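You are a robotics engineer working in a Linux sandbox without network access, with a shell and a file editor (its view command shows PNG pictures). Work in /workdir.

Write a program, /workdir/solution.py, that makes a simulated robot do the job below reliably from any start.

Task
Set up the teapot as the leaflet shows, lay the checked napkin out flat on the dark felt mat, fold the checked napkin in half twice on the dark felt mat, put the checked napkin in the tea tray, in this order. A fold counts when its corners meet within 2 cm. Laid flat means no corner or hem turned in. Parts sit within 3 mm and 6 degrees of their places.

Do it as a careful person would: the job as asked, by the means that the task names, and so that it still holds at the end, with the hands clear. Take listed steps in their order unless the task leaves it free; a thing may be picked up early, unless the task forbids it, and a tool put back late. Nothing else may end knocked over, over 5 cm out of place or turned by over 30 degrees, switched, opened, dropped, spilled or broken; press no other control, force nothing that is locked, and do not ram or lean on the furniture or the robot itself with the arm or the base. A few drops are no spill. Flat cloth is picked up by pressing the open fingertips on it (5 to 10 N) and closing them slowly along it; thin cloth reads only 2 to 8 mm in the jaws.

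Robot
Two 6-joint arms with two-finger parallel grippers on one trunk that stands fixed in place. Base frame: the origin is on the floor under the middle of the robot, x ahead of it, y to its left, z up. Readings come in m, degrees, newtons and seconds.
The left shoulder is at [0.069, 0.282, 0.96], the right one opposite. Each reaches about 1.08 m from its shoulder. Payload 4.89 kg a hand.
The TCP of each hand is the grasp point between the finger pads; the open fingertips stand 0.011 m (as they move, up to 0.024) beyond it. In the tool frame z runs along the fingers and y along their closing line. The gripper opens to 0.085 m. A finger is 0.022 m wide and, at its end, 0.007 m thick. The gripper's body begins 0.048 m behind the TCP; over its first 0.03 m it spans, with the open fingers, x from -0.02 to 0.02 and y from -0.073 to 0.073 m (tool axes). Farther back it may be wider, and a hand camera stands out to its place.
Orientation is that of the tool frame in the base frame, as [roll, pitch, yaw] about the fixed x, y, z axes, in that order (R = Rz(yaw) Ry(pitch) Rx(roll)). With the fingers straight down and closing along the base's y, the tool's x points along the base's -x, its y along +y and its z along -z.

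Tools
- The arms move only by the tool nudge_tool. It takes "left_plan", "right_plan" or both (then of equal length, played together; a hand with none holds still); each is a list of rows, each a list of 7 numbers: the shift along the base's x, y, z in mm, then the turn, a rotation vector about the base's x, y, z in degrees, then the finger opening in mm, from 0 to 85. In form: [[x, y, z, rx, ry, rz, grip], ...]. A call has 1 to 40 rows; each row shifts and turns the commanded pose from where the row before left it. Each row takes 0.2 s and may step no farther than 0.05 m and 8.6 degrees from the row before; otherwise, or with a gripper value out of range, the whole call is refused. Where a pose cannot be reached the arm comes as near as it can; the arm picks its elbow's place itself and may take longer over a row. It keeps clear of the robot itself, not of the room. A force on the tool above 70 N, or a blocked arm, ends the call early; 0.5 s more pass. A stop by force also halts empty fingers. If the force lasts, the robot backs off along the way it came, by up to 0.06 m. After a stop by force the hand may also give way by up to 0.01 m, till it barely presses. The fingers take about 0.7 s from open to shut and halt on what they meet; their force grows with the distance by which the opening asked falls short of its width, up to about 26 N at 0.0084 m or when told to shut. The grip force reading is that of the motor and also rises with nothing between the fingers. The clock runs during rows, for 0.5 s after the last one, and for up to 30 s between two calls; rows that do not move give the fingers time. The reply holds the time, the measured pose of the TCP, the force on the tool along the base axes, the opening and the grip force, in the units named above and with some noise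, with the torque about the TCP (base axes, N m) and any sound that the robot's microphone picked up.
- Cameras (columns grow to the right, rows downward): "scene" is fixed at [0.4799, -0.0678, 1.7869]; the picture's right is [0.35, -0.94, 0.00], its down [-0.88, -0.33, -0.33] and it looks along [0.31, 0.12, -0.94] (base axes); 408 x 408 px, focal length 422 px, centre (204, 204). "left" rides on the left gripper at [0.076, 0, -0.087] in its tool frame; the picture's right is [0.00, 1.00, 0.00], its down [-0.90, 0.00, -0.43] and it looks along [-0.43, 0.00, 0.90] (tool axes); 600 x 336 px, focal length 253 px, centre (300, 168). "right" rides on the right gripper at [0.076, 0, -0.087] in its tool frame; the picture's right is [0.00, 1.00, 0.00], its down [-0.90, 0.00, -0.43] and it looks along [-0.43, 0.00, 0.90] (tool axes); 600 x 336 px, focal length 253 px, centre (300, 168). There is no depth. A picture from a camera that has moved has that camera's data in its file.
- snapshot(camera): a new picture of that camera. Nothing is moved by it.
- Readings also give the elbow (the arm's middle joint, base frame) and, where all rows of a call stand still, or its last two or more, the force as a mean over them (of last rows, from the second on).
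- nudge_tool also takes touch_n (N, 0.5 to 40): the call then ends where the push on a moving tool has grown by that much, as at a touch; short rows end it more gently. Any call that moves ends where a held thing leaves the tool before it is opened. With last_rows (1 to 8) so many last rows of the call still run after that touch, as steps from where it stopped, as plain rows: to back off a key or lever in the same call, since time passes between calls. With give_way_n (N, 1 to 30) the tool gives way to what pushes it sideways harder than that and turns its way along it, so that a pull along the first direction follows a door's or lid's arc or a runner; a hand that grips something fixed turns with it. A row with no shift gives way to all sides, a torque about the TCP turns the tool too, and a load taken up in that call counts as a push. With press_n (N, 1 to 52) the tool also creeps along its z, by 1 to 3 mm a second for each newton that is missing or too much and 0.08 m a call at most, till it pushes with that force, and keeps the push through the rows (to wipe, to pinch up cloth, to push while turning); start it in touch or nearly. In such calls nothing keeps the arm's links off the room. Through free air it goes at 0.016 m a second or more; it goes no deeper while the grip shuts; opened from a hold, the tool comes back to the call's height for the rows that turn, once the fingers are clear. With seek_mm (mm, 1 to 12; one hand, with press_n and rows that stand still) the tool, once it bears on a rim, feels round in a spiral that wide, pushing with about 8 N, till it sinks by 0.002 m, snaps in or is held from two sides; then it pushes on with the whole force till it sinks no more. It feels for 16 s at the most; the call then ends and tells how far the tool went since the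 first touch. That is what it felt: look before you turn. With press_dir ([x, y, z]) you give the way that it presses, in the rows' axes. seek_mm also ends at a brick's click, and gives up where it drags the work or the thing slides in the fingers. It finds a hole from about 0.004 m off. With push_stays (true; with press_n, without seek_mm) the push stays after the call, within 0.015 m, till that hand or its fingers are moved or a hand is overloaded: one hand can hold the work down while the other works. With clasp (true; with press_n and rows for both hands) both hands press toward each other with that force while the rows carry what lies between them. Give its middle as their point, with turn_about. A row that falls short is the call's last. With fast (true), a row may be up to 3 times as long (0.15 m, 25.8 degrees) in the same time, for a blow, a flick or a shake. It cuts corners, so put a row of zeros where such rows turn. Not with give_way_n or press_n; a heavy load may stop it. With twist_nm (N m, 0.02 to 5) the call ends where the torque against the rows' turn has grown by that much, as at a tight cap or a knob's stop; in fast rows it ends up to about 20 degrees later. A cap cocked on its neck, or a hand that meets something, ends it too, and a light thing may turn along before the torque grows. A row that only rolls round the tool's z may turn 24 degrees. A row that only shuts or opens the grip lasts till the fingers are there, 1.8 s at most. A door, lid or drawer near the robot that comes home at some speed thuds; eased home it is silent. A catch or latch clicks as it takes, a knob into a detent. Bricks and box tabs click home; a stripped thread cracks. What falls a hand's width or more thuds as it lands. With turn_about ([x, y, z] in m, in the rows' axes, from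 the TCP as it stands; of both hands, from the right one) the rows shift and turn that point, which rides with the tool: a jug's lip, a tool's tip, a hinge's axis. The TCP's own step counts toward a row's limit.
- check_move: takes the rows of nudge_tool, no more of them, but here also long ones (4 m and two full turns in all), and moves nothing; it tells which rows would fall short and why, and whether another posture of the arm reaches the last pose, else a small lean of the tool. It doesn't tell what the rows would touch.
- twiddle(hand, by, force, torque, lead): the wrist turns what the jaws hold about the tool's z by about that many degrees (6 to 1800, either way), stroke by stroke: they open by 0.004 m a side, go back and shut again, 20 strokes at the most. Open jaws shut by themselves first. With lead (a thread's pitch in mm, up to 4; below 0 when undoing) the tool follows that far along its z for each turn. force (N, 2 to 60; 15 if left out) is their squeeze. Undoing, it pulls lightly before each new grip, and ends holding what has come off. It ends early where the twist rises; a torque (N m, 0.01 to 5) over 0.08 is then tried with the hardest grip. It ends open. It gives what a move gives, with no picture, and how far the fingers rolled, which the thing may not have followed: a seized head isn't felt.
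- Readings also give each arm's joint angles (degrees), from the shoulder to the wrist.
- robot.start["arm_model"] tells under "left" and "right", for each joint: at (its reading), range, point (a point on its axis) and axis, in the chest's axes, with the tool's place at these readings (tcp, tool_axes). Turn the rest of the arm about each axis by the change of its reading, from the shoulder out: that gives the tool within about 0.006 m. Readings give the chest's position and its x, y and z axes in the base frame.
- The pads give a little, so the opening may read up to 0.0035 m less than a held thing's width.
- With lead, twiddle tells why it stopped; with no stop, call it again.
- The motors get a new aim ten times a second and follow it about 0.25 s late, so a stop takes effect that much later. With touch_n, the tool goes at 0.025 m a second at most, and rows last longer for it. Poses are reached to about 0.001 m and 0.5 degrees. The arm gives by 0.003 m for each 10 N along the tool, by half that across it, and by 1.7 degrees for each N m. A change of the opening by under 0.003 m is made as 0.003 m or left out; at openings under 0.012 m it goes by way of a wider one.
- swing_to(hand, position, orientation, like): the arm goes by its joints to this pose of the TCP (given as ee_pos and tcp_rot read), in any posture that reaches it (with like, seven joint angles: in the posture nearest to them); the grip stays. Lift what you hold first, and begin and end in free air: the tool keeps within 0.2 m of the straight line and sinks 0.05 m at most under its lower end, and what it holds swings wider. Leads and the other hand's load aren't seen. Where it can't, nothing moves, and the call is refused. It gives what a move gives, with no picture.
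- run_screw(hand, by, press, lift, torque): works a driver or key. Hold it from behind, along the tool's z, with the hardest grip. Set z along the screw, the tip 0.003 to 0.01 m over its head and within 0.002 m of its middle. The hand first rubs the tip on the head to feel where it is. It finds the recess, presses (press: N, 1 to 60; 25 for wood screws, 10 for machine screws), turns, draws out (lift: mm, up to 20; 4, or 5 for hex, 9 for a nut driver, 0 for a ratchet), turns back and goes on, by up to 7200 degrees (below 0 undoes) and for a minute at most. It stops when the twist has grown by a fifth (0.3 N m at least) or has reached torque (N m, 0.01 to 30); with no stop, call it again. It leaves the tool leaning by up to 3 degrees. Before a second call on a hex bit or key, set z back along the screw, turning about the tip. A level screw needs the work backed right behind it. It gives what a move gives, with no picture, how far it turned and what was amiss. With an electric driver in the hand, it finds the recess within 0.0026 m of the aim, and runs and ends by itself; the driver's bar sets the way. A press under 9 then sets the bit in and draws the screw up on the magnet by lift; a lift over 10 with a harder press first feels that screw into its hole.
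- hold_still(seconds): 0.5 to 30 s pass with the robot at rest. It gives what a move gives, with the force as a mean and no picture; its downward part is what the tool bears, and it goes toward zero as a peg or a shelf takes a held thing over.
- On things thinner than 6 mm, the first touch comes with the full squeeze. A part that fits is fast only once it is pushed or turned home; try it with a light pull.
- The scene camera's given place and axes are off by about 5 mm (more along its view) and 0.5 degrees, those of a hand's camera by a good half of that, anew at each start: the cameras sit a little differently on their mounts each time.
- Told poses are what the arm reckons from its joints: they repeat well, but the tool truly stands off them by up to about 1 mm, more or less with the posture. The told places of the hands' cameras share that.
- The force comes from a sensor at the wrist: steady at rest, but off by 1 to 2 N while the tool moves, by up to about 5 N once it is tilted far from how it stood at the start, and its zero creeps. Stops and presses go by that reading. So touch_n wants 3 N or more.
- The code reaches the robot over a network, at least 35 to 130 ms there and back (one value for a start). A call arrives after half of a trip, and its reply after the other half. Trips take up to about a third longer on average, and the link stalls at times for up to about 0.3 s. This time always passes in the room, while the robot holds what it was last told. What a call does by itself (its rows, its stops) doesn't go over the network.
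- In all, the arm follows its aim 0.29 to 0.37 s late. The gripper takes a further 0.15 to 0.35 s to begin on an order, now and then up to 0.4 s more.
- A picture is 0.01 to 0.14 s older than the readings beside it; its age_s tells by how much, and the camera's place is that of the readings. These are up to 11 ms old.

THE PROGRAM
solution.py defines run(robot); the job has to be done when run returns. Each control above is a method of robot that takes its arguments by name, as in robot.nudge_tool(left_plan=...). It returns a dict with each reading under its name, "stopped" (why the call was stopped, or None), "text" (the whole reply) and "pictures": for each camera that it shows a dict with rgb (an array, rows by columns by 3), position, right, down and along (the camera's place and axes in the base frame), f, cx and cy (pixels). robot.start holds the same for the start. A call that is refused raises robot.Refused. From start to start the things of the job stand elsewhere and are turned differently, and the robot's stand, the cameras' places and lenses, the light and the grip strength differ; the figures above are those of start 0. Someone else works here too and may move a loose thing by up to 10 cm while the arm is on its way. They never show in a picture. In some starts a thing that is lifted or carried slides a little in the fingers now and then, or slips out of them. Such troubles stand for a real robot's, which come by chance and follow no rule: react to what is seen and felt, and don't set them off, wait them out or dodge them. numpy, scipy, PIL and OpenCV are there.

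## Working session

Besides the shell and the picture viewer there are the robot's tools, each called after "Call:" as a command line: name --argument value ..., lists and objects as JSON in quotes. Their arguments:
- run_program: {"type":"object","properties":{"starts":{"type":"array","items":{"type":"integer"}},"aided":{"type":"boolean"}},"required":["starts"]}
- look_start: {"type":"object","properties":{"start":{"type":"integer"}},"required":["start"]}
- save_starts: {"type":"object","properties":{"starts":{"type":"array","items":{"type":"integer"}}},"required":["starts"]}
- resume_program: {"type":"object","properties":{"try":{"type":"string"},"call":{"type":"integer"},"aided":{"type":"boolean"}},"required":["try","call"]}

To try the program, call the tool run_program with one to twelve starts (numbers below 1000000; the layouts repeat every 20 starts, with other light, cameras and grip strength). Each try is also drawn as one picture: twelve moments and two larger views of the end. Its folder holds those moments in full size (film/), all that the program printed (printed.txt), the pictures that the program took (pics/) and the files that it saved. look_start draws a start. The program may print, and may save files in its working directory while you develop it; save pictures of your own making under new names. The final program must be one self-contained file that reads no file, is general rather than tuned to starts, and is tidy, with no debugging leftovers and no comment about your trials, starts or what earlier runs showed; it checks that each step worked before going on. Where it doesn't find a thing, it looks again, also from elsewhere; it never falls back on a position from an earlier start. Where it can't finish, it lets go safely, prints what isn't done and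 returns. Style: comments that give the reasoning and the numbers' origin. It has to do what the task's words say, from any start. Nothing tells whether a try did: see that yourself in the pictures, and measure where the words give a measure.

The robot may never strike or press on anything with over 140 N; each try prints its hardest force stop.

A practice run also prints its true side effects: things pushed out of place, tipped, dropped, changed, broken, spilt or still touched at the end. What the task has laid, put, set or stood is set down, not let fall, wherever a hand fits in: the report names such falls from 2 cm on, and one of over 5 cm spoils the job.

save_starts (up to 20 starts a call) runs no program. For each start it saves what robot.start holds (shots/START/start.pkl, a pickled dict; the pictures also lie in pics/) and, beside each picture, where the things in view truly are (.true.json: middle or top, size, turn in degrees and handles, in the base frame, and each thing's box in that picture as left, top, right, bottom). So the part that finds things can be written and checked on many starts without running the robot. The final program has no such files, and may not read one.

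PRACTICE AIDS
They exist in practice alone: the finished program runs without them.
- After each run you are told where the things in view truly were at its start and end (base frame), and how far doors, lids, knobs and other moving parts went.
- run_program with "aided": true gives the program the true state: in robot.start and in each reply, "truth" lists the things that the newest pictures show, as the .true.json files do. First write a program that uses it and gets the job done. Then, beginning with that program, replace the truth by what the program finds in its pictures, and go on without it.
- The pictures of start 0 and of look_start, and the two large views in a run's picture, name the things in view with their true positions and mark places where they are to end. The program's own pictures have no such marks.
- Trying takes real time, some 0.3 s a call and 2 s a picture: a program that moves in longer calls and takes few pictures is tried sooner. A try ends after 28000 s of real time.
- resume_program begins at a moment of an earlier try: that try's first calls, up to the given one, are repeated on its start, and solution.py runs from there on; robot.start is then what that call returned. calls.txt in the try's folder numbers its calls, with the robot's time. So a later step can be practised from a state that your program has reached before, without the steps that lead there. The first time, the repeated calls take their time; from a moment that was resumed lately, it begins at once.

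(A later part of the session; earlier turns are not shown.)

```bash
cd /workdir; ls; ls dev runs; wc -l dev/*.py; cat dev/p1_core.py
```

```text
dev
pics
runs
shots
solution.py
start0
v
dev:
base0.py
cal0.py
cal1.py
e1.py
e2.py
fing.py
fing2.py
kin.py
lib.py
m1.py
m2.py
meas.py
meas2.py
mont.py
mount0.pkl
p1_core.py
p2_things.py
p3_table.py
par0.pkl
segs.pkl
side.py
t1.py
t2.py
t3.py
t4.py
tl.py

runs:
002_start1
003_start0
004_start0
   38 dev/base0.py
   60 dev/cal0.py
   43 dev/cal1.py
   28 dev/e1.py
   19 dev/e2.py
   29 dev/fing.py
   41 dev/fing2.py
   37 dev/kin.py
    5 dev/lib.py
    9 dev/m1.py
   15 dev/m2.py
   85 dev/meas.py
   45 dev/meas2.py
   17 dev/mont.py
  489 dev/p1_core.py
  200 dev/p2_things.py
  148 dev/p3_table.py
   26 dev/side.py
   18 dev/t1.py
   21 dev/t2.py
   17 dev/t3.py
   14 dev/t4.py
   11 dev/tl.py
 1415 total
import itertools

import cv2
import numpy as np
from scipy import ndimage
from scipy.spatial.transform import Rotation

MM = 0.001
UP = np.array([0.0, 0.0, 1.0])
ROW_S = 0.2                  # duration of one row of nudge_tool
OPEN = 85.0                  # widest opening, mm
TABLE = 0.74                 # a standard table's height; a first guess that the hands' cameras refine


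class Stuck(Exception):
    """A step that could not be done; the message says which."""


# ---------------------------------------------------------------- geometry

def unit(v):
    v = np.asarray(v, float)
    return v / (np.linalg.norm(v, axis=-1, keepdims=True) + 1e-12)


def wrap(degrees, period=360.0):
    return (degrees + period / 2) % period - period / 2


def ramp(value, none, full):
    return np.clip((value - none) / (full - none), 0, 1)


def heading(v):
    return np.degrees(np.arctan2(v[1], v[0]))


def toward(degrees):
    return np.array([np.cos(np.radians(degrees)), np.sin(np.radians(degrees)), 0.0])


def at(xy, z):
    return np.array([xy[0], xy[1], z], float)


def apart(a, b):
    """Distance as seen from above."""
    return float(np.hypot(a[0] - b[0], a[1] - b[1]))


def turned(degrees):
    return Rotation.from_rotvec(np.asarray(degrees, float), degrees=True).as_matrix()


def turn_of(R):
    return Rotation.from_matrix(R).as_rotvec(degrees=True)


class Pose:
    """A rigid frame: origin p and axes R (columns)."""

    def __init__(self, p, R=None):
        self.p = np.array(p, float)
        self.R = np.eye(3) if R is None else R

    def __matmul__(self, other):
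        return Pose(self.out(other.p), self.R @ other.R)

    def inverse(self):
        return Pose(-self.p @ self.R, self.R.T)

    def out(self, points):
        return np.asarray(points) @ self.R.T + self.p

    def into(self, points):
        return (np.asarray(points) - self.p) @ self.R

    def moved(self, shift):
        return Pose(self.p + shift, self.R)

    def raised(self, height):
        return self.moved(height * UP)

    @property
    def yaw(self):
        return heading(self.R[:, 0])

    @property
    def tilt(self):
        return np.degrees(np.arccos(np.clip(self.R[2, 2], -1, 1)))


def upright(p, yaw=0.0):
    return Pose(p, turned(yaw * UP))


FINGERS_DOWN = np.diag([-1.0, 1.0, -1.0])


def tool(p, yaw=0.0, lean=0.0, side=0.0):
    """Tool pose whose camera faces `yaw` and whose fingertips swing `lean` degrees that way.

    Leaning keeps the pads upright; `side` swings the fingertips to the left of `yaw`.
    """
    return Pose(p, turned(yaw * UP) @ turned([0, -lean, 0]) @ turned([side, 0, 0]) @ FINGERS_DOWN)


def yaw_and_swing(pose):
    """Splits a tool's orientation into a roll about the vertical and a swing away from it."""
    x, y, z, w = Rotation.from_matrix(pose.R @ FINGERS_DOWN).as_quat()
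    yaw = wrap(2 * np.degrees(np.arctan2(z, w)))
    return yaw, turn_of(pose.R @ FINGERS_DOWN @ turned(-yaw * UP))


def between(a, b, shares):
    """Tool poses from a to b. The roll never passes 180 degrees, where the wrist has its stop."""
    (yaw_a, swing_a), (yaw_b, swing_b) = yaw_and_swing(a), yaw_and_swing(b)
    return [Pose(a.p + s * (b.p - a.p), turned(swing_a + s * (swing_b - swing_a))
                 @ turned((yaw_a + s * (yaw_b - yaw_a)) * UP) @ FINGERS_DOWN) for s in shares]


def swept_angle(a, b):
    (yaw_a, swing_a), (yaw_b, swing_b) = yaw_and_swing(a), yaw_and_swing(b)
    return np.hypot(yaw_b - yaw_a, np.linalg.norm(swing_b - swing_a))


def tip_reach(opening):
    """How far the fingertips stand beyond the TCP: they ride on 57 mm parallel links,
    which gives the stated 11 mm when open and 24 mm when nearly shut."""
    sideways = 37.6 - (OPEN - opening) / 2
    return min(np.sqrt(57.15 ** 2 - sideways ** 2) - 32.5, 24.0) * MM


def tips_at(point, opening, yaw=0.0, lean=0.0, side=0.0):
    """Tool pose that has the middle between the fingertips at `point`."""
    pose = tool(point, yaw, lean, side)
    return pose.moved(-tip_reach(opening) * pose.R[:, 2])


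# The gripper as boxes in the tool frame: (half x, inner y, outer y, from, to), in mm, with y
# counted from the pad's face and the last two from the fingertip back. Measured in the hand
# camera's pictures: pad, its backing, inner link, outer link.
FINGER_BOXES = np.array([(11, 0, 7, 0, 38), (8, 0, 13, 8, 40), (20, -4, 16, 36, 70), (18, 0, 33, 42, 75)]) * MM
BODY_BOXES = np.array([((-20, -40, -80), (20, 40, -48)),        # knuckles, as stated
                       ((-42, -45, -200), (42, 45, -78)),       # housing and wrist
                       ((55, -24, -125), (105, 24, -72))]) * MM  # camera, with a margin


def gripper_boxes(opening):
    half, tip = opening * MM / 2, tip_reach(opening)
    boxes = []
    for x, inner, outer, start, end in FINGER_BOXES:
        boxes.append([(-x, half + inner, tip - end), (x, half + outer, tip - start)])
        boxes.append([(-x, -half - outer, tip - end), (x, -half - inner, tip - start)])
    return np.concatenate([boxes, BODY_BOXES])


def gripper_points(opening):
    """Points all over the gripper, for clearance checks."""
    grid = np.array(list(itertools.product((0, 0.5, 1), repeat=3)))
    return np.concatenate([low + grid * (high - low) for low, high in gripper_boxes(opening)])


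# ---------------------------------------------------------------- pictures

# The hand camera in the tool frame; columns: right, down, along.
CAMERA = Pose([0.07645, 0.0, -0.087], np.array([[0, 1, 0], [-0.90259, 0, -0.4305], [-0.4305, 0, 0.90259]]).T)


def told_pose(picture):
    u, _, vt = np.linalg.svd(np.array([picture["right"], picture["down"], picture["along"]], float).T)
    return Pose(picture["position"], u @ vt)


class View:
    """A picture with the pose of its camera and, for a hand's camera, of the gripper in it."""

    def __init__(self, picture, camera, gripper=None, opening=OPEN, cast=(0.0, 0.0)):
        self.rgb, self.cast = np.asarray(picture["rgb"]), cast
        self.smooth = cv2.GaussianBlur(self.rgb.astype(np.float32), (0, 0), 0.7)
        self.camera, self.gripper, self.opening = camera, gripper, opening
        self.f = picture["f"]
        self.centre = np.array([picture["cx"], picture["cy"]]) - 0.5
        self.size = np.array(self.rgb.shape[1::-1])
        self.cache = {}

    def pixel(self, points):
        q = self.camera.into(points)
        return q[..., :2] / np.maximum(q[..., 2:], 1e-3) * self.f + self.centre

    def ray(self, pixels):
        flat = (np.asarray(pixels, float) - self.centre) / self.f
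        return unit(np.concatenate([flat, np.ones_like(flat[..., :1])], -1) @ self.camera.R.T)

    def on_level(self, pixels, z):
        ray = self.ray(pixels)
        return self.camera.p + ray * (z - self.camera.p[2]) / np.minimum(ray[..., 2:], -1e-3)

    def sample(self, image, pixels):
        """Values of `image` between its pixels; `pixels` has the shape (m, n, 2)."""
        pixels = np.clip(pixels, -9, 9999).astype(np.float32)
        return np.concatenate([cv2.remap(image, part[..., 0], part[..., 1], cv2.INTER_LINEAR,
                                         borderMode=cv2.BORDER_REPLICATE)
                               for part in np.split(pixels, range(30000, len(pixels), 30000))])

    def tint(self):
        """Per pixel log(red / green) and log(blue / green), less the camera's colour cast."""
        log = np.log(self.smooth + 4)
        return log[..., 0] - log[..., 1] - self.cast[0], log[..., 2] - log[..., 1] - self.cast[1]

    def hidden(self):
        """The pixels that the hand's own fingers cover, and the picture's border."""
        if "hidden" not in self.cache:
            mask = np.pad(np.zeros(self.size[::-1] - 2, np.uint8), 1, constant_values=1)
            if self.gripper is not None:
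                for box in gripper_boxes(self.opening)[:-2]:
                    corners = self.pixel(self.gripper.out(list(itertools.product(*box.T))))
                    cv2.fillConvexPoly(mask, cv2.convexHull(corners.round().astype(np.int32)), 1)
            self.cache["hidden"] = mask > 0
        return self.cache["hidden"]

    def colour(self, name):
        """0 to 1 per pixel: how well it fits the named colour; 0.5 where the fingers are.

        Tints against the felt's grey: glaze (-0.36, 0.18), amber glass (0.3, -0.45),
        tray (0.21, -0.35), table (-0.15, -0.2), wax (0.05, -0.1).
        """
        if name not in self.cache:
            red, blue = self.tint()
            light = self.smooth.mean(2)
            if name == "blue":
                fit = ramp(blue - red, 0.12, 0.25)
            elif name == "warm":
                fit = ramp(red - blue, 0.25, 0.4)
            elif name == "green":
                fit = ramp(np.minimum(-red, -blue), 0.04, 0.1)
            elif name == "grey":
                fit = ramp(np.hypot(red, blue), 0.22, 0.13)
            elif name == "felt":  # lenient, as it is asked before the cast is known
                fit = ramp(light, 120, 95) * ramp(blue - red, 0.52, 0.4) * ramp(blue, -0.12, -0.07)
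            elif name == "white":
                fit = ramp(self.smooth.min(2), 135, 175) * ramp(np.hypot(red, blue), 0.32, 0.22)
            else:  # "line": lighter than both its sides and under 12 mm wide
                width = int(self.f * 6 * MM / (self.camera.p[2] - TABLE)) * 2 + 3
                ground = cv2.morphologyEx(light, cv2.MORPH_OPEN, np.ones((width, width)))
                fit = ramp(light / (ground + 1), 1.08, 1.3) * ramp(np.abs(red - blue), 0.25, 0.15)
            self.cache[name] = np.where(self.hidden(), 0.5, fit).astype(np.float32)
        return self.cache[name]

    def shows(self, points):
        """Which points lie in the picture and not behind the hand's own fingers."""
        pixels = self.pixel(points)
        shown = np.all((pixels > 2) & (pixels < self.size - 3), axis=-1)
        if self.gripper is not None:
            eye = self.gripper.into(self.camera.p)
            way = self.gripper.into(points) - eye + 1e-9
            for low, high in gripper_boxes(self.opening)[:-2]:
                a, b = (low - 0.7 * MM - eye) / way, (high + 0.7 * MM - eye) / way
                enters, leaves = np.minimum(a, b).max(-1), np.maximum(a, b).min(-1)
                shown &= (enters > leaves) | (enters > 1)
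        return shown

    def normals(self, points, tangents):
        pixels = self.pixel(points)
        along = unit(self.pixel(points + 0.1 * MM * tangents) - pixels)
        return pixels, np.stack([-along[..., 1], along[..., 0]], -1)

    def edges_near(self, points, tangents, reach):
        """For each model edge point the colour edge nearest across it, within `reach` pixels."""
        pixels, normals = self.normals(points, tangents)
        along = normals[:, ::-1] * [1, -1]
        steps = np.arange(-reach - 1, reach + 1.01, 0.5)
        line = pixels[:, None] + steps[:, None] * normals[:, None]
        colours = sum(self.sample(self.smooth, line + s * along[:, None]) for s in (-1.5, 0, 1.5)) / 3
        slope = np.linalg.norm(colours[:, 2:] - colours[:, :-2], axis=2)
        inner, steps = slope[:, 1:-1], steps[2:-2]
        peaks = inner * (inner >= slope[:, 2:]) * (inner >= slope[:, :-2])
        # The root keeps a strong edge nearby from drowning a weaker one in the right place.
        best = (np.sqrt(peaks) * np.exp(-0.5 * (steps / reach) ** 2)).argmax(1)
        rows = np.arange(len(best))
        a, b, c = (slope[rows, best + k] for k in range(3))
        offset = steps[best] + np.clip(0.25 * (a - c) / np.minimum(a - 2 * b + c, -1e-6), -0.5, 0.5)
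        return pixels + offset[:, None] * normals, normals, peaks[rows, best] > 5.0  # grain stays under 5

    def edge_strength(self, pixels, normals, blur):
        """0 to 1: how clearly an edge runs across `normals` at `pixels`, give or take `blur` pixels."""
        if blur not in self.cache:
            gx, gy = (cv2.Sobel(self.smooth, cv2.CV_32F, *d, scale=1 / 8) for d in ((1, 0), (0, 1)))
            tensor = np.dstack([(gx * gx).sum(2), 2 * (gx * gy).sum(2), (gy * gy).sum(2)])
            tensor /= tensor[..., :1] + tensor[..., 2:] + 10.0 ** 2  # 10 levels a pixel count half
            self.cache[blur] = cv2.GaussianBlur(tensor, (0, 0), blur)
        tensor = self.sample(self.cache[blur], pixels)
        nx, ny = normals[..., 0], normals[..., 1]
        lead = (tensor[..., 0] - tensor[..., 2]) * (nx * nx - ny * ny) + 2 * tensor[..., 1] * nx * ny
        return np.maximum(lead, 0)


def segments(ends, count):
    """Points and tangents spread over straight edges given by their ends."""
    a, b = ends[:, None, 0], ends[:, None, 1]
    points = a + (np.arange(count)[:, None] + 0.5) / count * (b - a)
    return points.reshape(-1, 3), np.repeat(unit(b - a)[:, 0], count, axis=0)


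def fit_pose(view, outline, pose, spread, reaches=(4, 2.5, 1.5, 1.5), start=None):
    """Moves a model until its edges lie on the picture's.

    outline(pose) gives the visible edge points and tangents in the model's frame. `spread`
    says how far the pose may be off (3 shifts in mm, 3 turns in degrees; 0 pins it).
    Returns the pose and the share of the edge that was found within a pixel.
    """
    spread = np.asarray(spread, float) * [MM, MM, MM, 1, 1, 1]
    free = np.flatnonzero(spread)

    def posed(x):
        change = np.zeros(6)
        change[free] = x * spread[free]
        return Pose(pose.p + change[:3], turned(change[3:]) @ pose.R)

    x, share = np.zeros(len(free)), 0.0
    if start is not None:
        x = np.r_[start.p - pose.p, turn_of(start.R @ pose.R.T)][free] / spread[free]
    for reach in reaches:
        now = posed(x)
        points, tangents = outline(now)
        if len(points) < 12:
            return now, 0.0
        edges, normals, found = view.edges_near(now.out(points), tangents @ now.R.T, reach)

        def gaps(x):
            return ((view.pixel(posed(x).out(points)) - edges) * normals).sum(1)

        gap = gaps(x)
        slope = np.stack([(gaps(x + 0.01 * e) - gap) / 0.01 for e in np.eye(len(x))], 1)
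        step = np.zeros(len(x))
        for _ in range(6):
            # Neighbouring points err alike, so each counts as if it were 1.5 pixels off.
            weight = found / (1 + ((gap + slope @ step) / (reach / 3)) ** 2) / 1.5 ** 2
            step = -np.linalg.solve(slope.T @ (slope * weight[:, None]) + np.eye(len(x)), slope.T @ (weight * gap) + x)
        x = x + step
        share = np.mean(found & (np.abs(gap + slope @ step) < 1.0))
    return posed(x), share


# Edges of the open right-hand finger in the tool frame (mm), measured with a camera that
# had been calibrated from many viewpoints. The other finger is their mirror image.
FINGER_EDGES = np.array([
    [(11.5, 48.9, -25), (11.5, 48.9, 3)], [(11.3, 44.0, -25), (11.3, 44.0, 3)],
    [(-10.8, 42.65, -25), (-10.8, 42.65, 5)], [(5, 42.2, 9.5), (-6, 42.2, 9.5)],
    [(11, 48.2, -26.7), (11, 44.6, -26.7)], [(11.2, 48.0, 7.2), (11.2, 44.0, 7.2)],
    [(17.5, 66.7, -54), (17.5, 67.9, -44.6)], [(6.4, 66.1, -32.4), (6.4, 61, -30.6)],
    [(7.9, 55.4, -22), (7.9, 55.4, -12)]]) * MM


def camera_on_tool(pictures):
    """Where a hand's camera truly sits, from the open fingers in its pictures.

    The told mount is some 3 mm off, and the parts fit with 1 mm to spare. The mean of
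    several pictures keeps the fingers sharp and washes the background out.
    """
    mean = dict(pictures[0], rgb=np.mean([p["rgb"] for p in pictures], axis=0))
    view = View(mean, Pose(np.zeros(3)))
    points, tangents = segments(np.concatenate([FINGER_EDGES, FINGER_EDGES * [1, -1, 1]]), 10)
    told = CAMERA.inverse()
    across, along = np.arange(-8, 8.1, 0.8), np.arange(-13, 13.1, 1.0)
    shifts = np.array(list(itertools.product(across, across, along))) * MM
    pixels, normals = view.normals(told.out(points) + shifts[:, None], tangents @ told.R.T)
    rough = told.moved(shifts[view.edge_strength(pixels, normals, 1.0).mean(1).argmax()])
    pose, share = fit_pose(view, lambda _: (points, tangents), rough, (3, 3, 3, 0.4, 0.4, 0.4), (2.5, 2, 1.5, 1.5))
    return pose.inverse(), share


# ---------------------------------------------------------------- the arms

class Hand:
    """One arm: its readings, what it can reach, its moves and its camera."""

    def __init__(self, rig, name):
        self.rig, self.name = rig, name
        self.side = 1 if name == "left" else -1
        self.grip = OPEN
        self.mount, self.cast = CAMERA, (0.0, 0.0)
        start = rig.reading
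        # The camera's told place and the tool's differ by a steady fraction of a millimetre.
        # Everything is measured through the camera, so its version is the one to go by.
        self.bias = (told_pose(start["pictures"][name]) @ CAMERA.inverse()).p - start[name + "_ee_pos"]
        model = start["arm_model"][name]
        point, axis = np.array(model["point"]), np.array(model["axis"])

        def span(a, b):
            return np.linalg.norm(np.cross(point[b] - point[a], axis[1]))

        self.base = point[0] + start["chest position"]
        self.upper, self.fore, self.wrist = span(1, 3), span(3, 4), abs((point[6] - point[5]) @ axis[5])
        self.inset = abs((point[5] - point[0]) @ axis[1])
        self.length = abs((model["tcp"] - point[5]) @ axis[6])

    @property
    def pose(self):
        reading = self.rig.reading
        return Pose(reading[self.name + "_ee_pos"] + self.bias,
                    Rotation.from_euler("xyz", reading[self.name + "_tcp_rot"], degrees=True).as_matrix())

    @property
    def opening(self):
        return self.rig.reading[self.name + "_grip_width"] / MM

    @property
    def force(self):
        return np.array(self.rig.reading[self.name + "_contact_force"])

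    def slack(self, pose):
        """By how much the arm could stretch further at this pose; below 0 it is out of reach."""
        fingers = pose.R[:, 2]
        wrist = pose.p - self.length * fingers - self.base
        azimuth = heading(wrist) + self.side * np.degrees(np.arcsin(self.inset / max(apart(wrist, (0, 0)), 0.2)))
        across = toward(azimuth + 90)
        stretch = np.linalg.norm(wrist - (wrist @ across) * across - self.wrist * unit(np.cross(fingers, across)))
        if abs(yaw_and_swing(pose)[0] - azimuth) > 160:  # the last joint stops at 175 degrees
            return -1.0
        return self.upper + self.fore - stretch

    def reaches(self, *poses, spare=4 * MM):
        return all(self.slack(pose) > spare for pose in poses)

    def go(self, *poses, **how):
        return self.rig.go({self: poses}, **how)

    def settle(self, pose, within=0.3 * MM):
        """A move ends up to 1 mm off; short moves after it take that out."""
        for _ in range(3):
            if np.linalg.norm(self.pose.p - pose.p) < within and swept_angle(self.pose, pose) < 0.3:
                break
            self.go(pose, speed=0.02, rest=1)

        self.rig.set_grips({self: opening})

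    def picture(self):
        return self.rig.robot.snapshot(camera=self.name)["pictures"][self.name]

    def view(self, picture=None):
        picture = picture or self.picture()
        gripper = told_pose(picture) @ CAMERA.inverse()
        return View(picture, gripper @ self.mount, gripper, self.opening, self.cast)


class Rig:
    """The robot: turns lists of tool poses into rows and keeps the newest readings."""

    def __init__(self, robot):
        self.robot, self.reading, self.cast = robot, robot.start, (0.0, 0.0)
        self.left, self.right = self.hands = Hand(self, "left"), Hand(self, "right")

    def nudge(self, plans, **options):
        """Plays rows, 40 to a call. Returns why the robot stopped early, or None."""
        for first in range(0, len(next(iter(plans.values()))), 40):
            rows = {hand.name + "_plan": np.asarray(plan, float)[first:first + 40].tolist()
                    for hand, plan in plans.items()}
            self.reading = self.robot.nudge_tool(**rows, **options)
            if self.reading["stopped"]:
                return self.reading["stopped"]
        return None

    def go(self, paths, speed=0.2, spin=35.0, rest=0, **options):
        """Takes each hand through its poses, all in step. speed: m/s, spin: degrees/s."""
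        plans = {hand: [] for hand in paths}
        now = {hand: hand.pose for hand in paths}
        for goals in zip(*paths.values()):
            legs = list(zip(paths, goals))
            seconds = max(max(np.linalg.norm(goal.p - now[hand].p) / speed, swept_angle(now[hand], goal) / spin)
                          for hand, goal in legs)
            count = max(1, int(np.ceil(seconds / ROW_S)))
            for hand, goal in legs:
                for pose in between(now[hand], goal, np.arange(1, count + 1) / count):
                    plans[hand].append([*(pose.p - now[hand].p) / MM, *turn_of(pose.R @ now[hand].R.T), hand.grip])
                    now[hand] = pose
        for hand in paths:
            plans[hand] += [[0] * 6 + [hand.grip]] * rest
        return self.nudge(plans, **options)

    def set_grips(self, openings):
        for hand, opening in openings.items():
            hand.grip = float(np.clip(opening, 0, OPEN))
        return self.nudge({hand: [[0] * 6 + [hand.grip]] * 2 for hand in openings})

    def scene(self):
        picture = self.robot.snapshot(camera="scene")["pictures"]["scene"]
        return View(picture, told_pose(picture), cast=self.cast)
```

```bash
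cd /workdir; cat dev/p2_things.py; cat dev/p3_table.py; cat dev/lib.py dev/tl.py dev/t3.py dev/mont.py
```

```text
# ---------------------------------------------------------------- the things and how to find them
# Sizes are in mm, measured in calibrated close-ups. A thing's frame has its origin in the
# middle of its foot and z up; the pot's x runs toward its handle.

def circle(radius, z, count=24):
    angle = np.arange(count) * 2 * np.pi / count
    return np.c_[radius * np.cos(angle), radius * np.sin(angle), np.full(count, z)] * MM


def rectangle(half_x, half_y, z):
    corners = np.array([(half_x, half_y, z), (-half_x, half_y, z), (-half_x, -half_y, z), (half_x, -half_y, z)])
    return np.stack([corners, np.roll(corners, -1, axis=0)], 1) * MM


def resampled(line, step):
    line = np.array(line, float)
    run = np.r_[0, np.cumsum(np.linalg.norm(np.diff(line, axis=0), axis=1))]
    return np.stack([np.interp(np.arange(step / 2, run[-1], step), run, column) for column in line.T], 1)


class Thing:
    """The shape and colours of something rigid.

    section: its cut through the axis as (r, z) corners; rings: circular edges (r, z);
    flanks: curved sides as (r, z) lines from the bottom up; tubes: (x, z, radius) lines;
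    bars: straight edges; probes: (points, colour, wanted) for the rough search;
    posts: (x, y, radius, top) cylinders that enclose it, for clearance checks.
    """

    def __init__(self, name, probes, posts=(), section=None, rings=(), flanks=(), tubes=(), bars=None,
                 yaws=(0.0,), grid=3.0):
        self.name, self.probes, self.rings, self.bars, self.yaws = name, probes, rings, bars, yaws
        self.grid, self.posts = grid * MM, np.array(posts).reshape(-1, 4) * MM
        self.flanks = [resampled(flank, 2.5) * MM for flank in flanks]
        self.tubes = [resampled(tube, 3.5) * MM for tube in tubes]
        self.solid = np.zeros((200, 140), np.uint8)  # half-millimetre cells, z by r
        if section is not None:
            cv2.fillPoly(self.solid, [np.round(np.array(section) * 2).astype(np.int32)], 1)
            self.solid = cv2.erode(self.solid, np.ones((3, 3)))
        self.turns = len(yaws) > 1

    def blocks(self, points, eye):
        """Which points this thing hides from the eye, all in its own frame."""
        way = points[:, None] + unit(eye - points)[:, None] * np.arange(2, 120, 1.5)[:, None] * MM
        r, z = np.hypot(way[..., 0], way[..., 1]) * 2 / MM, way[..., 2] * 2 / MM
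        inside = (z >= 0) & (self.solid[np.clip(z, 0, 199).astype(int), np.minimum(r, 139).astype(int)] > 0)
        for tube in self.tubes:
            for x, height, radius in tube[::2]:
                inside |= np.linalg.norm(way - (x, 0, height), axis=-1) < radius - 1 * MM
        return inside.any(1)

    def edges(self, eye):
        """Points and tangents of the edges and silhouettes that face the eye, in its own frame."""
        found = [] if self.bars is None else [segments(self.bars, int(np.clip(apart(*self.bars[0]) / (4 * MM), 4, 40)))]
        for radius, z in self.rings:
            points = circle(radius, z, 48)
            found.append((points, unit(np.cross(UP, points))))
        for flank in self.flanks:
            dr, dz = unit(np.gradient(flank, axis=0)).T
            cosine = (flank[:, 0] + dr * (eye[2] - flank[:, 1]) / np.maximum(dz, 1e-3)) / apart(eye, (0, 0))
            real = np.abs(cosine) < 1
            for side in (1, -1):
                angle = np.radians(heading(eye)) + side * np.arccos(cosine[real])
                out = np.c_[np.cos(angle), np.sin(angle), 0 * angle]
                points = out * flank[real, :1] + UP * flank[real, 1:]
                found.append((points, unit(np.cross(out * dz[real, None] - UP * dr[real, None], eye - points))))
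        for tube in self.tubes:
            middle = np.c_[tube[:, 0], 0 * tube[:, 0], tube[:, 1]]
            along = unit(np.gradient(middle, axis=0))
            found += [(middle + side * tube[:, 2:] * unit(np.cross(along, eye - middle)), along) for side in (1, -1)]
        points, tangents = map(np.concatenate, zip(*found))
        seen = ~self.blocks(points, eye)
        return points[seen], tangents[seen]

    def fit(self, view, pose, spread, others=(), **how):
        """fit_pose for this thing; `others` are (thing, pose) pairs that may hide parts of it."""
        def outline(now):
            points, tangents = self.edges(now.into(view.camera.p))
            seen = view.shows(now.out(points))
            for thing, place in others:
                seen &= ~thing.blocks(place.into(now.out(points)), place.into(view.camera.p))
            return points[seen], tangents[seen]

        return fit_pose(view, outline, pose, spread, **how)

    def likeness(self, view, places, R):
        """0 to 1 for each of the places: how well the colours there fit this thing."""
        score = np.ones(len(places))
        for points, colour, wanted in self.probes:
            alive = np.flatnonzero(score > 0.08)
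            score[score <= 0.08] = 0
            if len(alive):
                spots = places[alive, None] + points @ R.T
                if colour == "edge":
                    pixels, normals = view.normals(spots, np.cross(UP, points) @ R.T / MM / 25)
                    share = ramp(view.edge_strength(pixels, normals, 1.0).mean(1), 0.0, 0.6)
                else:
                    share = view.sample(view.colour(colour), view.pixel(spots)).mean(1)
                score[alive] *= share if wanted else 1 - share
        return score

    def candidates(self, view, low, high, z, count=4):
        """The likeliest upright poses with the foot at height z, between the corners low and high."""
        x, y = np.meshgrid(np.arange(low[0], high[0], self.grid), np.arange(low[1], high[1], self.grid))
        places = np.c_[x.ravel(), y.ravel(), np.full(x.size, z)]
        first, colour, _ = self.probes[0]  # the first probe does not depend on the turn: a quick sieve
        places = places[view.sample(view.colour(colour), view.pixel(places[:, None] + first)).mean(1) > 0.3]
        scores = np.array([self.likeness(view, places, turned(yaw * UP)) for yaw in self.yaws])
        found = []
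        while len(found) < count and scores.size and scores.max() > 0:
            turn, place = np.unravel_index(scores.argmax(), scores.shape)
            found.append((upright(places[place], self.yaws[turn]), scores.max()))
            scores[:, np.linalg.norm(places - places[place], axis=1) < 15 * MM] = 0
        return found


def spokes(radii, z, beside=0.0):
    """Points along the four arms of the cross, or that far beside them."""
    arm = np.array([(r, side * beside, z) for r in radii for side in ((1, -1) if beside else (0,))]) * MM
    return np.concatenate([arm @ turned(yaw * UP).T for yaw in (0, 90, 180, 270)])


def line_points(*points):
    return np.array(points, float) * MM


NOTCH = np.array([[(50.3, y, 44), (55.3, y, 44)] for y in (3.7, -3.7)])
WARMER = Thing("warmer",
               probes=[(circle(53, 44, 12), "blue", True), (circle(25, 30, 12), "blue", True),
                       (circle(80, 20), "blue", False), (circle(56, 44), "edge", True)],
               section=[(0, 0), (56, 0), (56, 44), (50, 44), (50, 4), (0, 4)], rings=[(55.9, 44), (49.8, 44)],
               flanks=[[(55.9, 6), (55.9, 42)]],
               bars=np.concatenate([NOTCH @ turned(yaw * UP).T for yaw in (0, 90, 180, 270)]) * MM,
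               posts=[(*circle(53, 0, 48)[k, :2] / MM, 4, 44) for k in range(48)])
GLASS = Thing("tealight glass",
              probes=[(circle(14, 11, 8), "warm", True), (circle(21, 12, 16), "warm", True),
                      (circle(40, 6, 8)[::2], "white", False), (circle(23.4, 12), "edge", True)],
              section=[(0, 0), (22, 0), (23.4, 2), (23.4, 13), (20.5, 13), (20.5, 3), (0, 3)],
              rings=[(23.4, 13), (20.5, 13), (23.4, 2.2), (20.5, 2.6)], flanks=[[(23.4, 2), (23.4, 13)]],
              posts=[(0, 0, 23.5, 13)])
TEALIGHT = Thing("tealight",
                 probes=[(circle(7, 16, 6), "white", True), (circle(15, 16, 12), "white", True),
                         (circle(27, 16, 16), "white", False), (circle(19, 16), "edge", True)],
                 section=[(0, 0), (19, 0), (19, 16), (0, 16)], rings=[(19, 16), (19, 0.5)],
                 flanks=[[(19, 1), (19, 15)]], posts=[(0, 0, 19, 16)])
CROSS = Thing("warmer cross",
              probes=[(circle(1, 14, 3), "line", True), (spokes((12, 20, 28), 14), "line", True),
                      (spokes((38, 46, 55), 14), "line", True), (spokes((22, 45), 14, 12), "line", False),
                      (spokes((72,), 14), "line", False)],
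              bars=np.concatenate([np.array([[(6, y, 14), (59, y, 14)] for y in (2, -2)]) @ turned(yaw * UP).T
                                   for yaw in (0, 90, 180, 270)]) * MM,
              posts=[(*p[:2] / MM, 5, 14) for p in spokes(range(0, 57, 8), 0)], yaws=np.arange(0, 90, 4.0), grid=2.0)
POT_SIDE = [(33, 0), (42, 6), (47.3, 15), (49.5, 27), (48.8, 36), (46, 48), (42, 57), (36, 64), (30, 69), (28, 76)]
POT = Thing("teapot",
            probes=[(circle(38, 62, 12), "blue", True), (circle(14, 76, 8), "blue", False),
                    (circle(25.3, 76), "edge", True), (circle(110, 40, 12), "blue", False),
                    (line_points((58, 0, 60), (66, 0, 60), (74, 0, 58), (80, 0, 45)), "blue", True),
                    (line_points((-60, 0, 32), (-68, 0, 42), (-75, 0, 56), (-81, 0, 66)), "blue", True),
                    (line_points((68, 16, 60), (68, -16, 60), (-72, 18, 48), (-72, -18, 48)), "blue", False)],
            section=[(0, 0), *POT_SIDE, (25.3, 76), (25.3, 68), (45, 40), (40, 8), (0, 4)], rings=[(25.3, 76)],
            flanks=[POT_SIDE[1:-2]],
            tubes=[[(46, 58, 5.7), (68, 59.5, 5.7), (76, 56.5, 5.7), (80, 49, 5.7), (80, 35, 5.7), (77, 27, 5.7),
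                    (70, 23.5, 5.7), (52, 21, 5.7)],
                   [(-53, 25.5, 9.5), (-63, 33, 8), (-69, 43, 7), (-73, 55, 6), (-83, 70, 5)]],
            posts=[(0, 0, 50, 50), (0, 0, 44, 62), (0, 0, 32, 76), (55, 0, 7, 65), (67, 0, 7, 65), (79, 0, 7, 62),
                   (-58, 0, 10, 42), (-70, 0, 8, 60), (-81, 0, 7, 75)], yaws=np.arange(0, 360, 6.0))
INFUSER = Thing("tea infuser",
                probes=[(circle(24.5, 60, 12), "grey", True), (circle(12, 60, 8), "grey", True),
                        (circle(24.5, 60), "line", True), (circle(27.5, 60), "edge", True),
                        (circle(21.7, 60), "edge", True), (circle(38, 60, 12), "blue", False)],
                section=[(0, 0), (21, 0), (23.8, 3), (23.8, 50), (27.5, 50.5), (27.5, 60), (21.7, 60), (21.7, 4), (0, 4)],
                rings=[(27.5, 60.2), (21.7, 60.2), (27.5, 50.5), (23.8, 3)], flanks=[[(23.8, 4), (23.8, 48)]],
                posts=[(0, 0, 27.5, 60)], grid=2.0)
LID = Thing("teapot lid",
            probes=[(circle(10, 20, 6), "blue", True), (circle(22, 12, 12), "blue", True),
                    (circle(38, 10, 16), "blue", False), (circle(28, 10), "edge", True)],
            section=[(0, 0), (20, 0), (20, 6), (28, 7), (28, 10.3), (6.5, 16), (8.5, 28), (7, 33), (0, 33)],
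            rings=[(28, 10.3)], flanks=[[(6.6, 17), (8.6, 27), (8.2, 31)]], posts=[(0, 0, 28, 14), (0, 0, 9, 33)])

MAT_HALF, MAT_THICK = 180.0, 3.0
MAT = Thing("felt mat",
            probes=[(circle(120, 0, 12), "felt", True), (segments(rectangle(168, 168, 0), 8)[0], "felt", True),
                    (segments(rectangle(192, 192, 0), 8)[0], "felt", False)],
            bars=rectangle(MAT_HALF, MAT_HALF, 0), yaws=np.arange(-45, 45, 5.0), grid=8.0)
TRAY_FLOOR, TRAY_INSIDE = 6.0, np.array([186.0, 111.0])
TRAY = Thing("tea tray",
             probes=[(circle(60, 6, 12), "warm", True), (segments(rectangle(185, 110, 24), 8)[0], "warm", True),
                     (segments(rectangle(215, 138, 10), 8)[0], "warm", False)],
             bars=rectangle(194, 119, 21), yaws=np.arange(-90, 90, 5.0), grid=8.0,
             posts=[(*p[:2] / MM, 7, 24) for p in segments(rectangle(190, 115, 0), 36)[0]])


def colour_cast(view, mat):
    """The tint that a camera gives the grey felt."""
    x, y = np.meshgrid(*[np.linspace(-0.16, 0.16, 25)] * 2)
    points = mat.out(np.c_[x.ravel(), y.ravel(), 0 * x.ravel()])
    pixels = view.pixel(points[view.shows(points)])[None]
    return tuple(float(np.median(view.sample(tint, pixels))) + old for tint, old in zip(view.tint(), view.cast))


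# ---------------------------------------------------------------- what stands where

PARTS = (GLASS, TEALIGHT, CROSS, POT, INFUSER, LID)  # in the leaflet's order


def note(*words):
    print(*words)


class Table:
    """Knows where things stand, finds them again, and moves the hands safely among them."""

    def __init__(self, rig):
        self.rig = rig
        self.place = {}                      # thing -> its pose when last seen
        self.level = {}                      # hand -> height of the felt as that arm reckons it
        self.scene_shift = np.zeros(3)       # what the scene camera's findings are off by
        self.heap = np.zeros((0, 4))         # posts that enclose the napkin

    # -- surveying

    def parked(self, hand):
        """Beside and in front of the table, out of the scene camera's sight lines."""
        return tool((hand.base[0] + 0.36, hand.base[1] + hand.side * 0.03, hand.base[2] + 0.05))

    def park(self, *hands):
        for hand in hands or self.rig.hands:
            if np.linalg.norm(hand.pose.p - self.parked(hand).p) > 0.02:
                self.travel(hand, self.parked(hand))

    def scene(self):
        view = self.rig.scene()
        view.camera = view.camera.moved(self.scene_shift)
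        return view

    def survey(self):
        """Calibrates the cameras and finds mat, tray, warmer and the loose parts."""
        rig = self.rig
        rig.go({hand: [self.parked(hand)] for hand in rig.hands})
        view = self.scene()
        found = MAT.candidates(view, (0.5, -0.6), (1.1, 0.6), TABLE + MAT_THICK * MM, 1)
        if not found or found[0][1] < 0.3:
            raise Stuck("the felt mat is not to be seen")
        rough = MAT.fit(view, found[0][0], (10, 10, 0, 0, 0, 5))[0]
        rig.cast = colour_cast(view, rough)
        for hand in rig.hands:
            self.place[MAT] = self.calibrate(hand, rough)
        self.scene_shift = at(self.place[MAT].p - rough.p, 0)
        view = self.scene()
        middle = self.place[MAT].p
        found = TRAY.candidates(view, middle - (0.3, 0.7, 0), middle + (0.3, 0.7, 0), TABLE, 1)
        if not found or found[0][1] < 0.3:
            raise Stuck("the tea tray is not to be seen")
        self.place[TRAY] = TRAY.fit(view, found[0][0], (10, 10, 0, 0, 0, 5))[0]
        for thing in (WARMER, *PARTS):
            self.spot(thing, view)

    def calibrate(self, hand, mat):
        """Looks at the mat from two sides: the fingers tell the camera's mount, the mat's
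        edges (a 36 cm square) its place and height, the felt the colour cast."""
        pictures = [self.rig.robot.start["pictures"][hand.name]]
        for yaw, back, lean in ((-20, 0.12, 0), (-50, 0.17, 15)):
            hand.go(tool(mat.p - back * toward(hand.side * yaw) + 0.24 * UP, hand.side * yaw, lean), rest=1)
            pictures.append(hand.picture())
        hand.go(self.parked(hand))
        mount, share = camera_on_tool(pictures)
        if share > 0.5:
            hand.mount = mount
        views = [hand.view(picture) for picture in pictures[1:]]
        fits = [MAT.fit(view, mat, (15, 15, 5, 0, 0, 3), reaches=(16, 8, 4, 2, 1.5, 1.5))[0] for view in views]
        mat = upright(np.mean([fit.p for fit in fits], axis=0), fits[0].yaw)
        hand.cast = colour_cast(views[0], mat)
        self.level[hand] = mat.p[2]
        note("cal", hand.name, share, mount.p - CAMERA.p, [f.p for f in fits], hand.cast)
        return mat

    def ground(self, xy, hand=None):
        """Height of what lies under xy: felt, tray or bare table."""
        felt = self.level[hand or self.rig.right]
        if np.all(np.abs(self.place[TRAY].into(at(xy, 0))[:2]) < TRAY_INSIDE * MM):
            return felt + (TRAY_FLOOR - MAT_THICK) * MM
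        if np.all(np.abs(self.place[MAT].into(at(xy, 0))[:2]) < MAT_HALF * MM):
            return felt
        return felt - MAT_THICK * MM

    def spot(self, thing, view):
        """Searches the whole table in a scene picture. Tells whether the thing was found."""
        middle = self.place[MAT].p
        for pose, score in thing.candidates(view, middle - (0.25, 0.65, 0), middle + (0.25, 0.6, 0), middle[2], 8):
            # Wood is as warm as amber glass, and the leaflet's drawings are as blue as the warmer.
            least = 0.7 if thing is GLASS else 0.45
            if score > least and (thing is not WARMER or self.ground(pose.p) > self.ground(middle)):
                self.place[thing] = upright(at(pose.p, self.ground(pose.p)), pose.yaw)
                return True
        return False

    def measure(self, thing, view, near, radius, z=None):
        """The thing's exact pose in a hand's picture, searched within `radius` of `near`, or None."""
        others = [(other, pose) for other, pose in self.place.items() if other is not thing and other.solid.any()]
        best, best_share = None, 0.55
        for rough, score in thing.candidates(view, near - radius, near + radius, near[2] if z is None else z, 3):
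            if score < 0.2 or best_share > 0.8:
                break
            for flip in (0, 180) if thing is POT else (0,):  # from afar, spout and handle look alike
                pose, share = thing.fit(view, upright(rough.p, rough.yaw + flip), (5, 5, 2, 3, 3, 5 * thing.turns), others)
                if share > best_share:
                    best, best_share = pose, share
        note("measure", thing.name, None if best is None else (best.p, best.yaw, best.tilt), best_share)
        return best

    # -- keeping clear

    def posts(self, skip=()):
        posts = [np.c_[pose.out(thing.posts[:, :3] * (1, 1, 0))[:, :2], thing.posts[:, 2], pose.p[2] + thing.posts[:, 3]]
                 for thing, pose in self.place.items() if thing not in skip]
        return np.concatenate([self.heap, *posts])

    def clearance(self, points, posts):
        """Least distance from the points to the posts, or to the leaflet that leans back
        from about 8 cm behind the mat."""
        middle = self.place[MAT].p
        leaflet = middle[0] + (MAT_HALF + 70) * MM + 0.4 * (points[:, 2] - middle[2]) - points[:, 0]
        low, high = points.min(0) - 0.1, points.max(0) + 0.1
        posts = posts[np.all((posts[:, :2] > low[:2]) & (posts[:, :2] < high[:2]), axis=1)]
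        gaps = np.maximum(np.linalg.norm(points[:, None, :2] - posts[:, :2], axis=2) - posts[:, 2],
                          points[:, None, 2] - posts[:, 3])
        return min(gaps.min(initial=0.1), leaflet.min())

    def travel(self, hand, goal, load=None, skip=(), speed=0.22, **how):
        """Goes to `goal` by the lowest way that keeps hand and load (points in the tool frame) clear."""
        points = gripper_points(hand.grip)
        if load is not None:
            points = np.concatenate([points, load])
        posts, start = self.posts(skip), hand.pose

        def clear(a, b):
            count = int(np.linalg.norm(a.p - b.p) / 0.015 + swept_angle(a, b) / 10) + 2
            return min(self.clearance(pose.out(points), posts) for pose in between(a, b, np.linspace(0, 1, count)))

        path = [goal]
        if clear(start, goal) < min(20 * MM, clear(start, start), clear(goal, goal)) - 1 * MM:
            for height in np.arange(min(start.p[2], goal.p[2]), max(start.p[2], goal.p[2]) + 0.2, 0.015):
                path = [pose.raised(max(0, height - pose.p[2])) for pose in (start, goal)] + [goal]
                if clear(*path[:2]) > 18 * MM:
                    break
        return hand.go(*path, speed=speed, **how)
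import os
_d=os.path.dirname(os.path.abspath(__file__))
import glob
for _f in sorted(glob.glob(_d+'/p[0-9]_*.py')): exec(compile(open(_f).read(),_f,'exec'))
from tl import *
import pickle, json, numpy as np
np.set_printoptions(suppress=True,precision=2,linewidth=190)
def start(i): return pickle.load(open(f'/workdir/shots/{i}/start.pkl','rb'))
def truth(i):
    seen={}
    for c in ['scene','left','right']:
        for t in json.load(open(f'/workdir/shots/{i}/pics/000_{c}.true.json'))['things']:
            seen.setdefault(t['name']+('_top' if 'top' in t else ''),t)
    return seen
class RB:
    def __init__(s,st): s.start=st
from lib import *
import time
N={'tealight glass':GLASS,'tealight':TEALIGHT,'warmer cross':CROSS,'teapot':POT,'tea infuser':INFUSER,'teapot lid':LID}
for i in range(20):
    s=start(i);T=truth(i); p=s['pictures']['scene']; v=View(p,told_pose(p)); t0=time.time()
    (mat,sc),*r=MAT.candidates(v,(0.5,-0.6),(1.1,0.6),.743); mat,sh=MAT.fit(v,mat,(10,10,0,0,0,5))
    v=View(p,told_pose(p),cast=colour_cast(v,mat))
    e=lambda P,c:'%3.0f'%(1000*apart(P.p,c))
    line=f"{i:2d} mat{e(mat,T['dark felt mat_top']['top'])} {sc:.2f}/{sh:.2f}"
    (tr,sc),*r=TRAY.candidates(v,(0.55,-0.7),(1.1,0.7),.74); tr,sh=TRAY.fit(v,tr,(10,10,0,0,0,5)); line+=f" tray{e(tr,T['tea tray_top']['top'])} {sc:.2f}/{sh:.2f}"
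    for nm,th in [('w',WARMER)]+list(N.items()):
        c=T[nm]['centre'] if nm!='w' else np.array(T['tea tray_top']['top'])+[.128,0,0]
        C=th.candidates(v,(0.58,-0.7),(1.07,0.5),.743 if nm!='w' else .746,8)
        good=[(P,sc) for P,sc in C if apart(P.p,c)<0.025]; bad=max([sc for P,sc in C if apart(P.p,c)>=0.025],default=0)
        line+=f" |{th.name[-5:]}"+(f"{e(good[0][0],c)} {good[0][1]:.2f}" if good else ' NONE ')+f" {bad:.2f}"+('!' if not good or bad>0.7*good[0][1] else ' ')
        if th is POT and good: line+='%4.0f'%wrap(good[0][0].yaw-T[nm]['yaw'])
    print(line,'%.1f'%(time.time()-t0))
#!/usr/bin/env python3
"""mont.py out.png scale cols [-r] files..."""
import sys, cv2, numpy as np, os
out, sc, cols = sys.argv[1], float(sys.argv[2]), int(sys.argv[3])
fs = sys.argv[4:]; rot = '-r' in fs; fs=[f for f in fs if f!='-r']
ims=[]
for f in fs:
    im=cv2.imread(f)
    if rot and im.shape[1]==600: im=cv2.rotate(im,cv2.ROTATE_180)
    im=cv2.resize(im,None,fx=sc,fy=sc,interpolation=cv2.INTER_CUBIC if sc>1 else cv2.INTER_AREA)
    cv2.putText(im,os.path.basename(f)[:-4],(5,16),0,0.5,(0,255,255),1)
    ims.append(im)
H=max(i.shape[0] for i in ims); W=max(i.shape[1] for i in ims)
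rows=(len(ims)+cols-1)//cols
M=np.zeros((rows*H,cols*W,3),np.uint8)
for k,i in enumerate(ims): M[k//cols*H:k//cols*H+i.shape[0],k%cols*W:k%cols*W+i.shape[1]]=i
cv2.imwrite(out,M)
```

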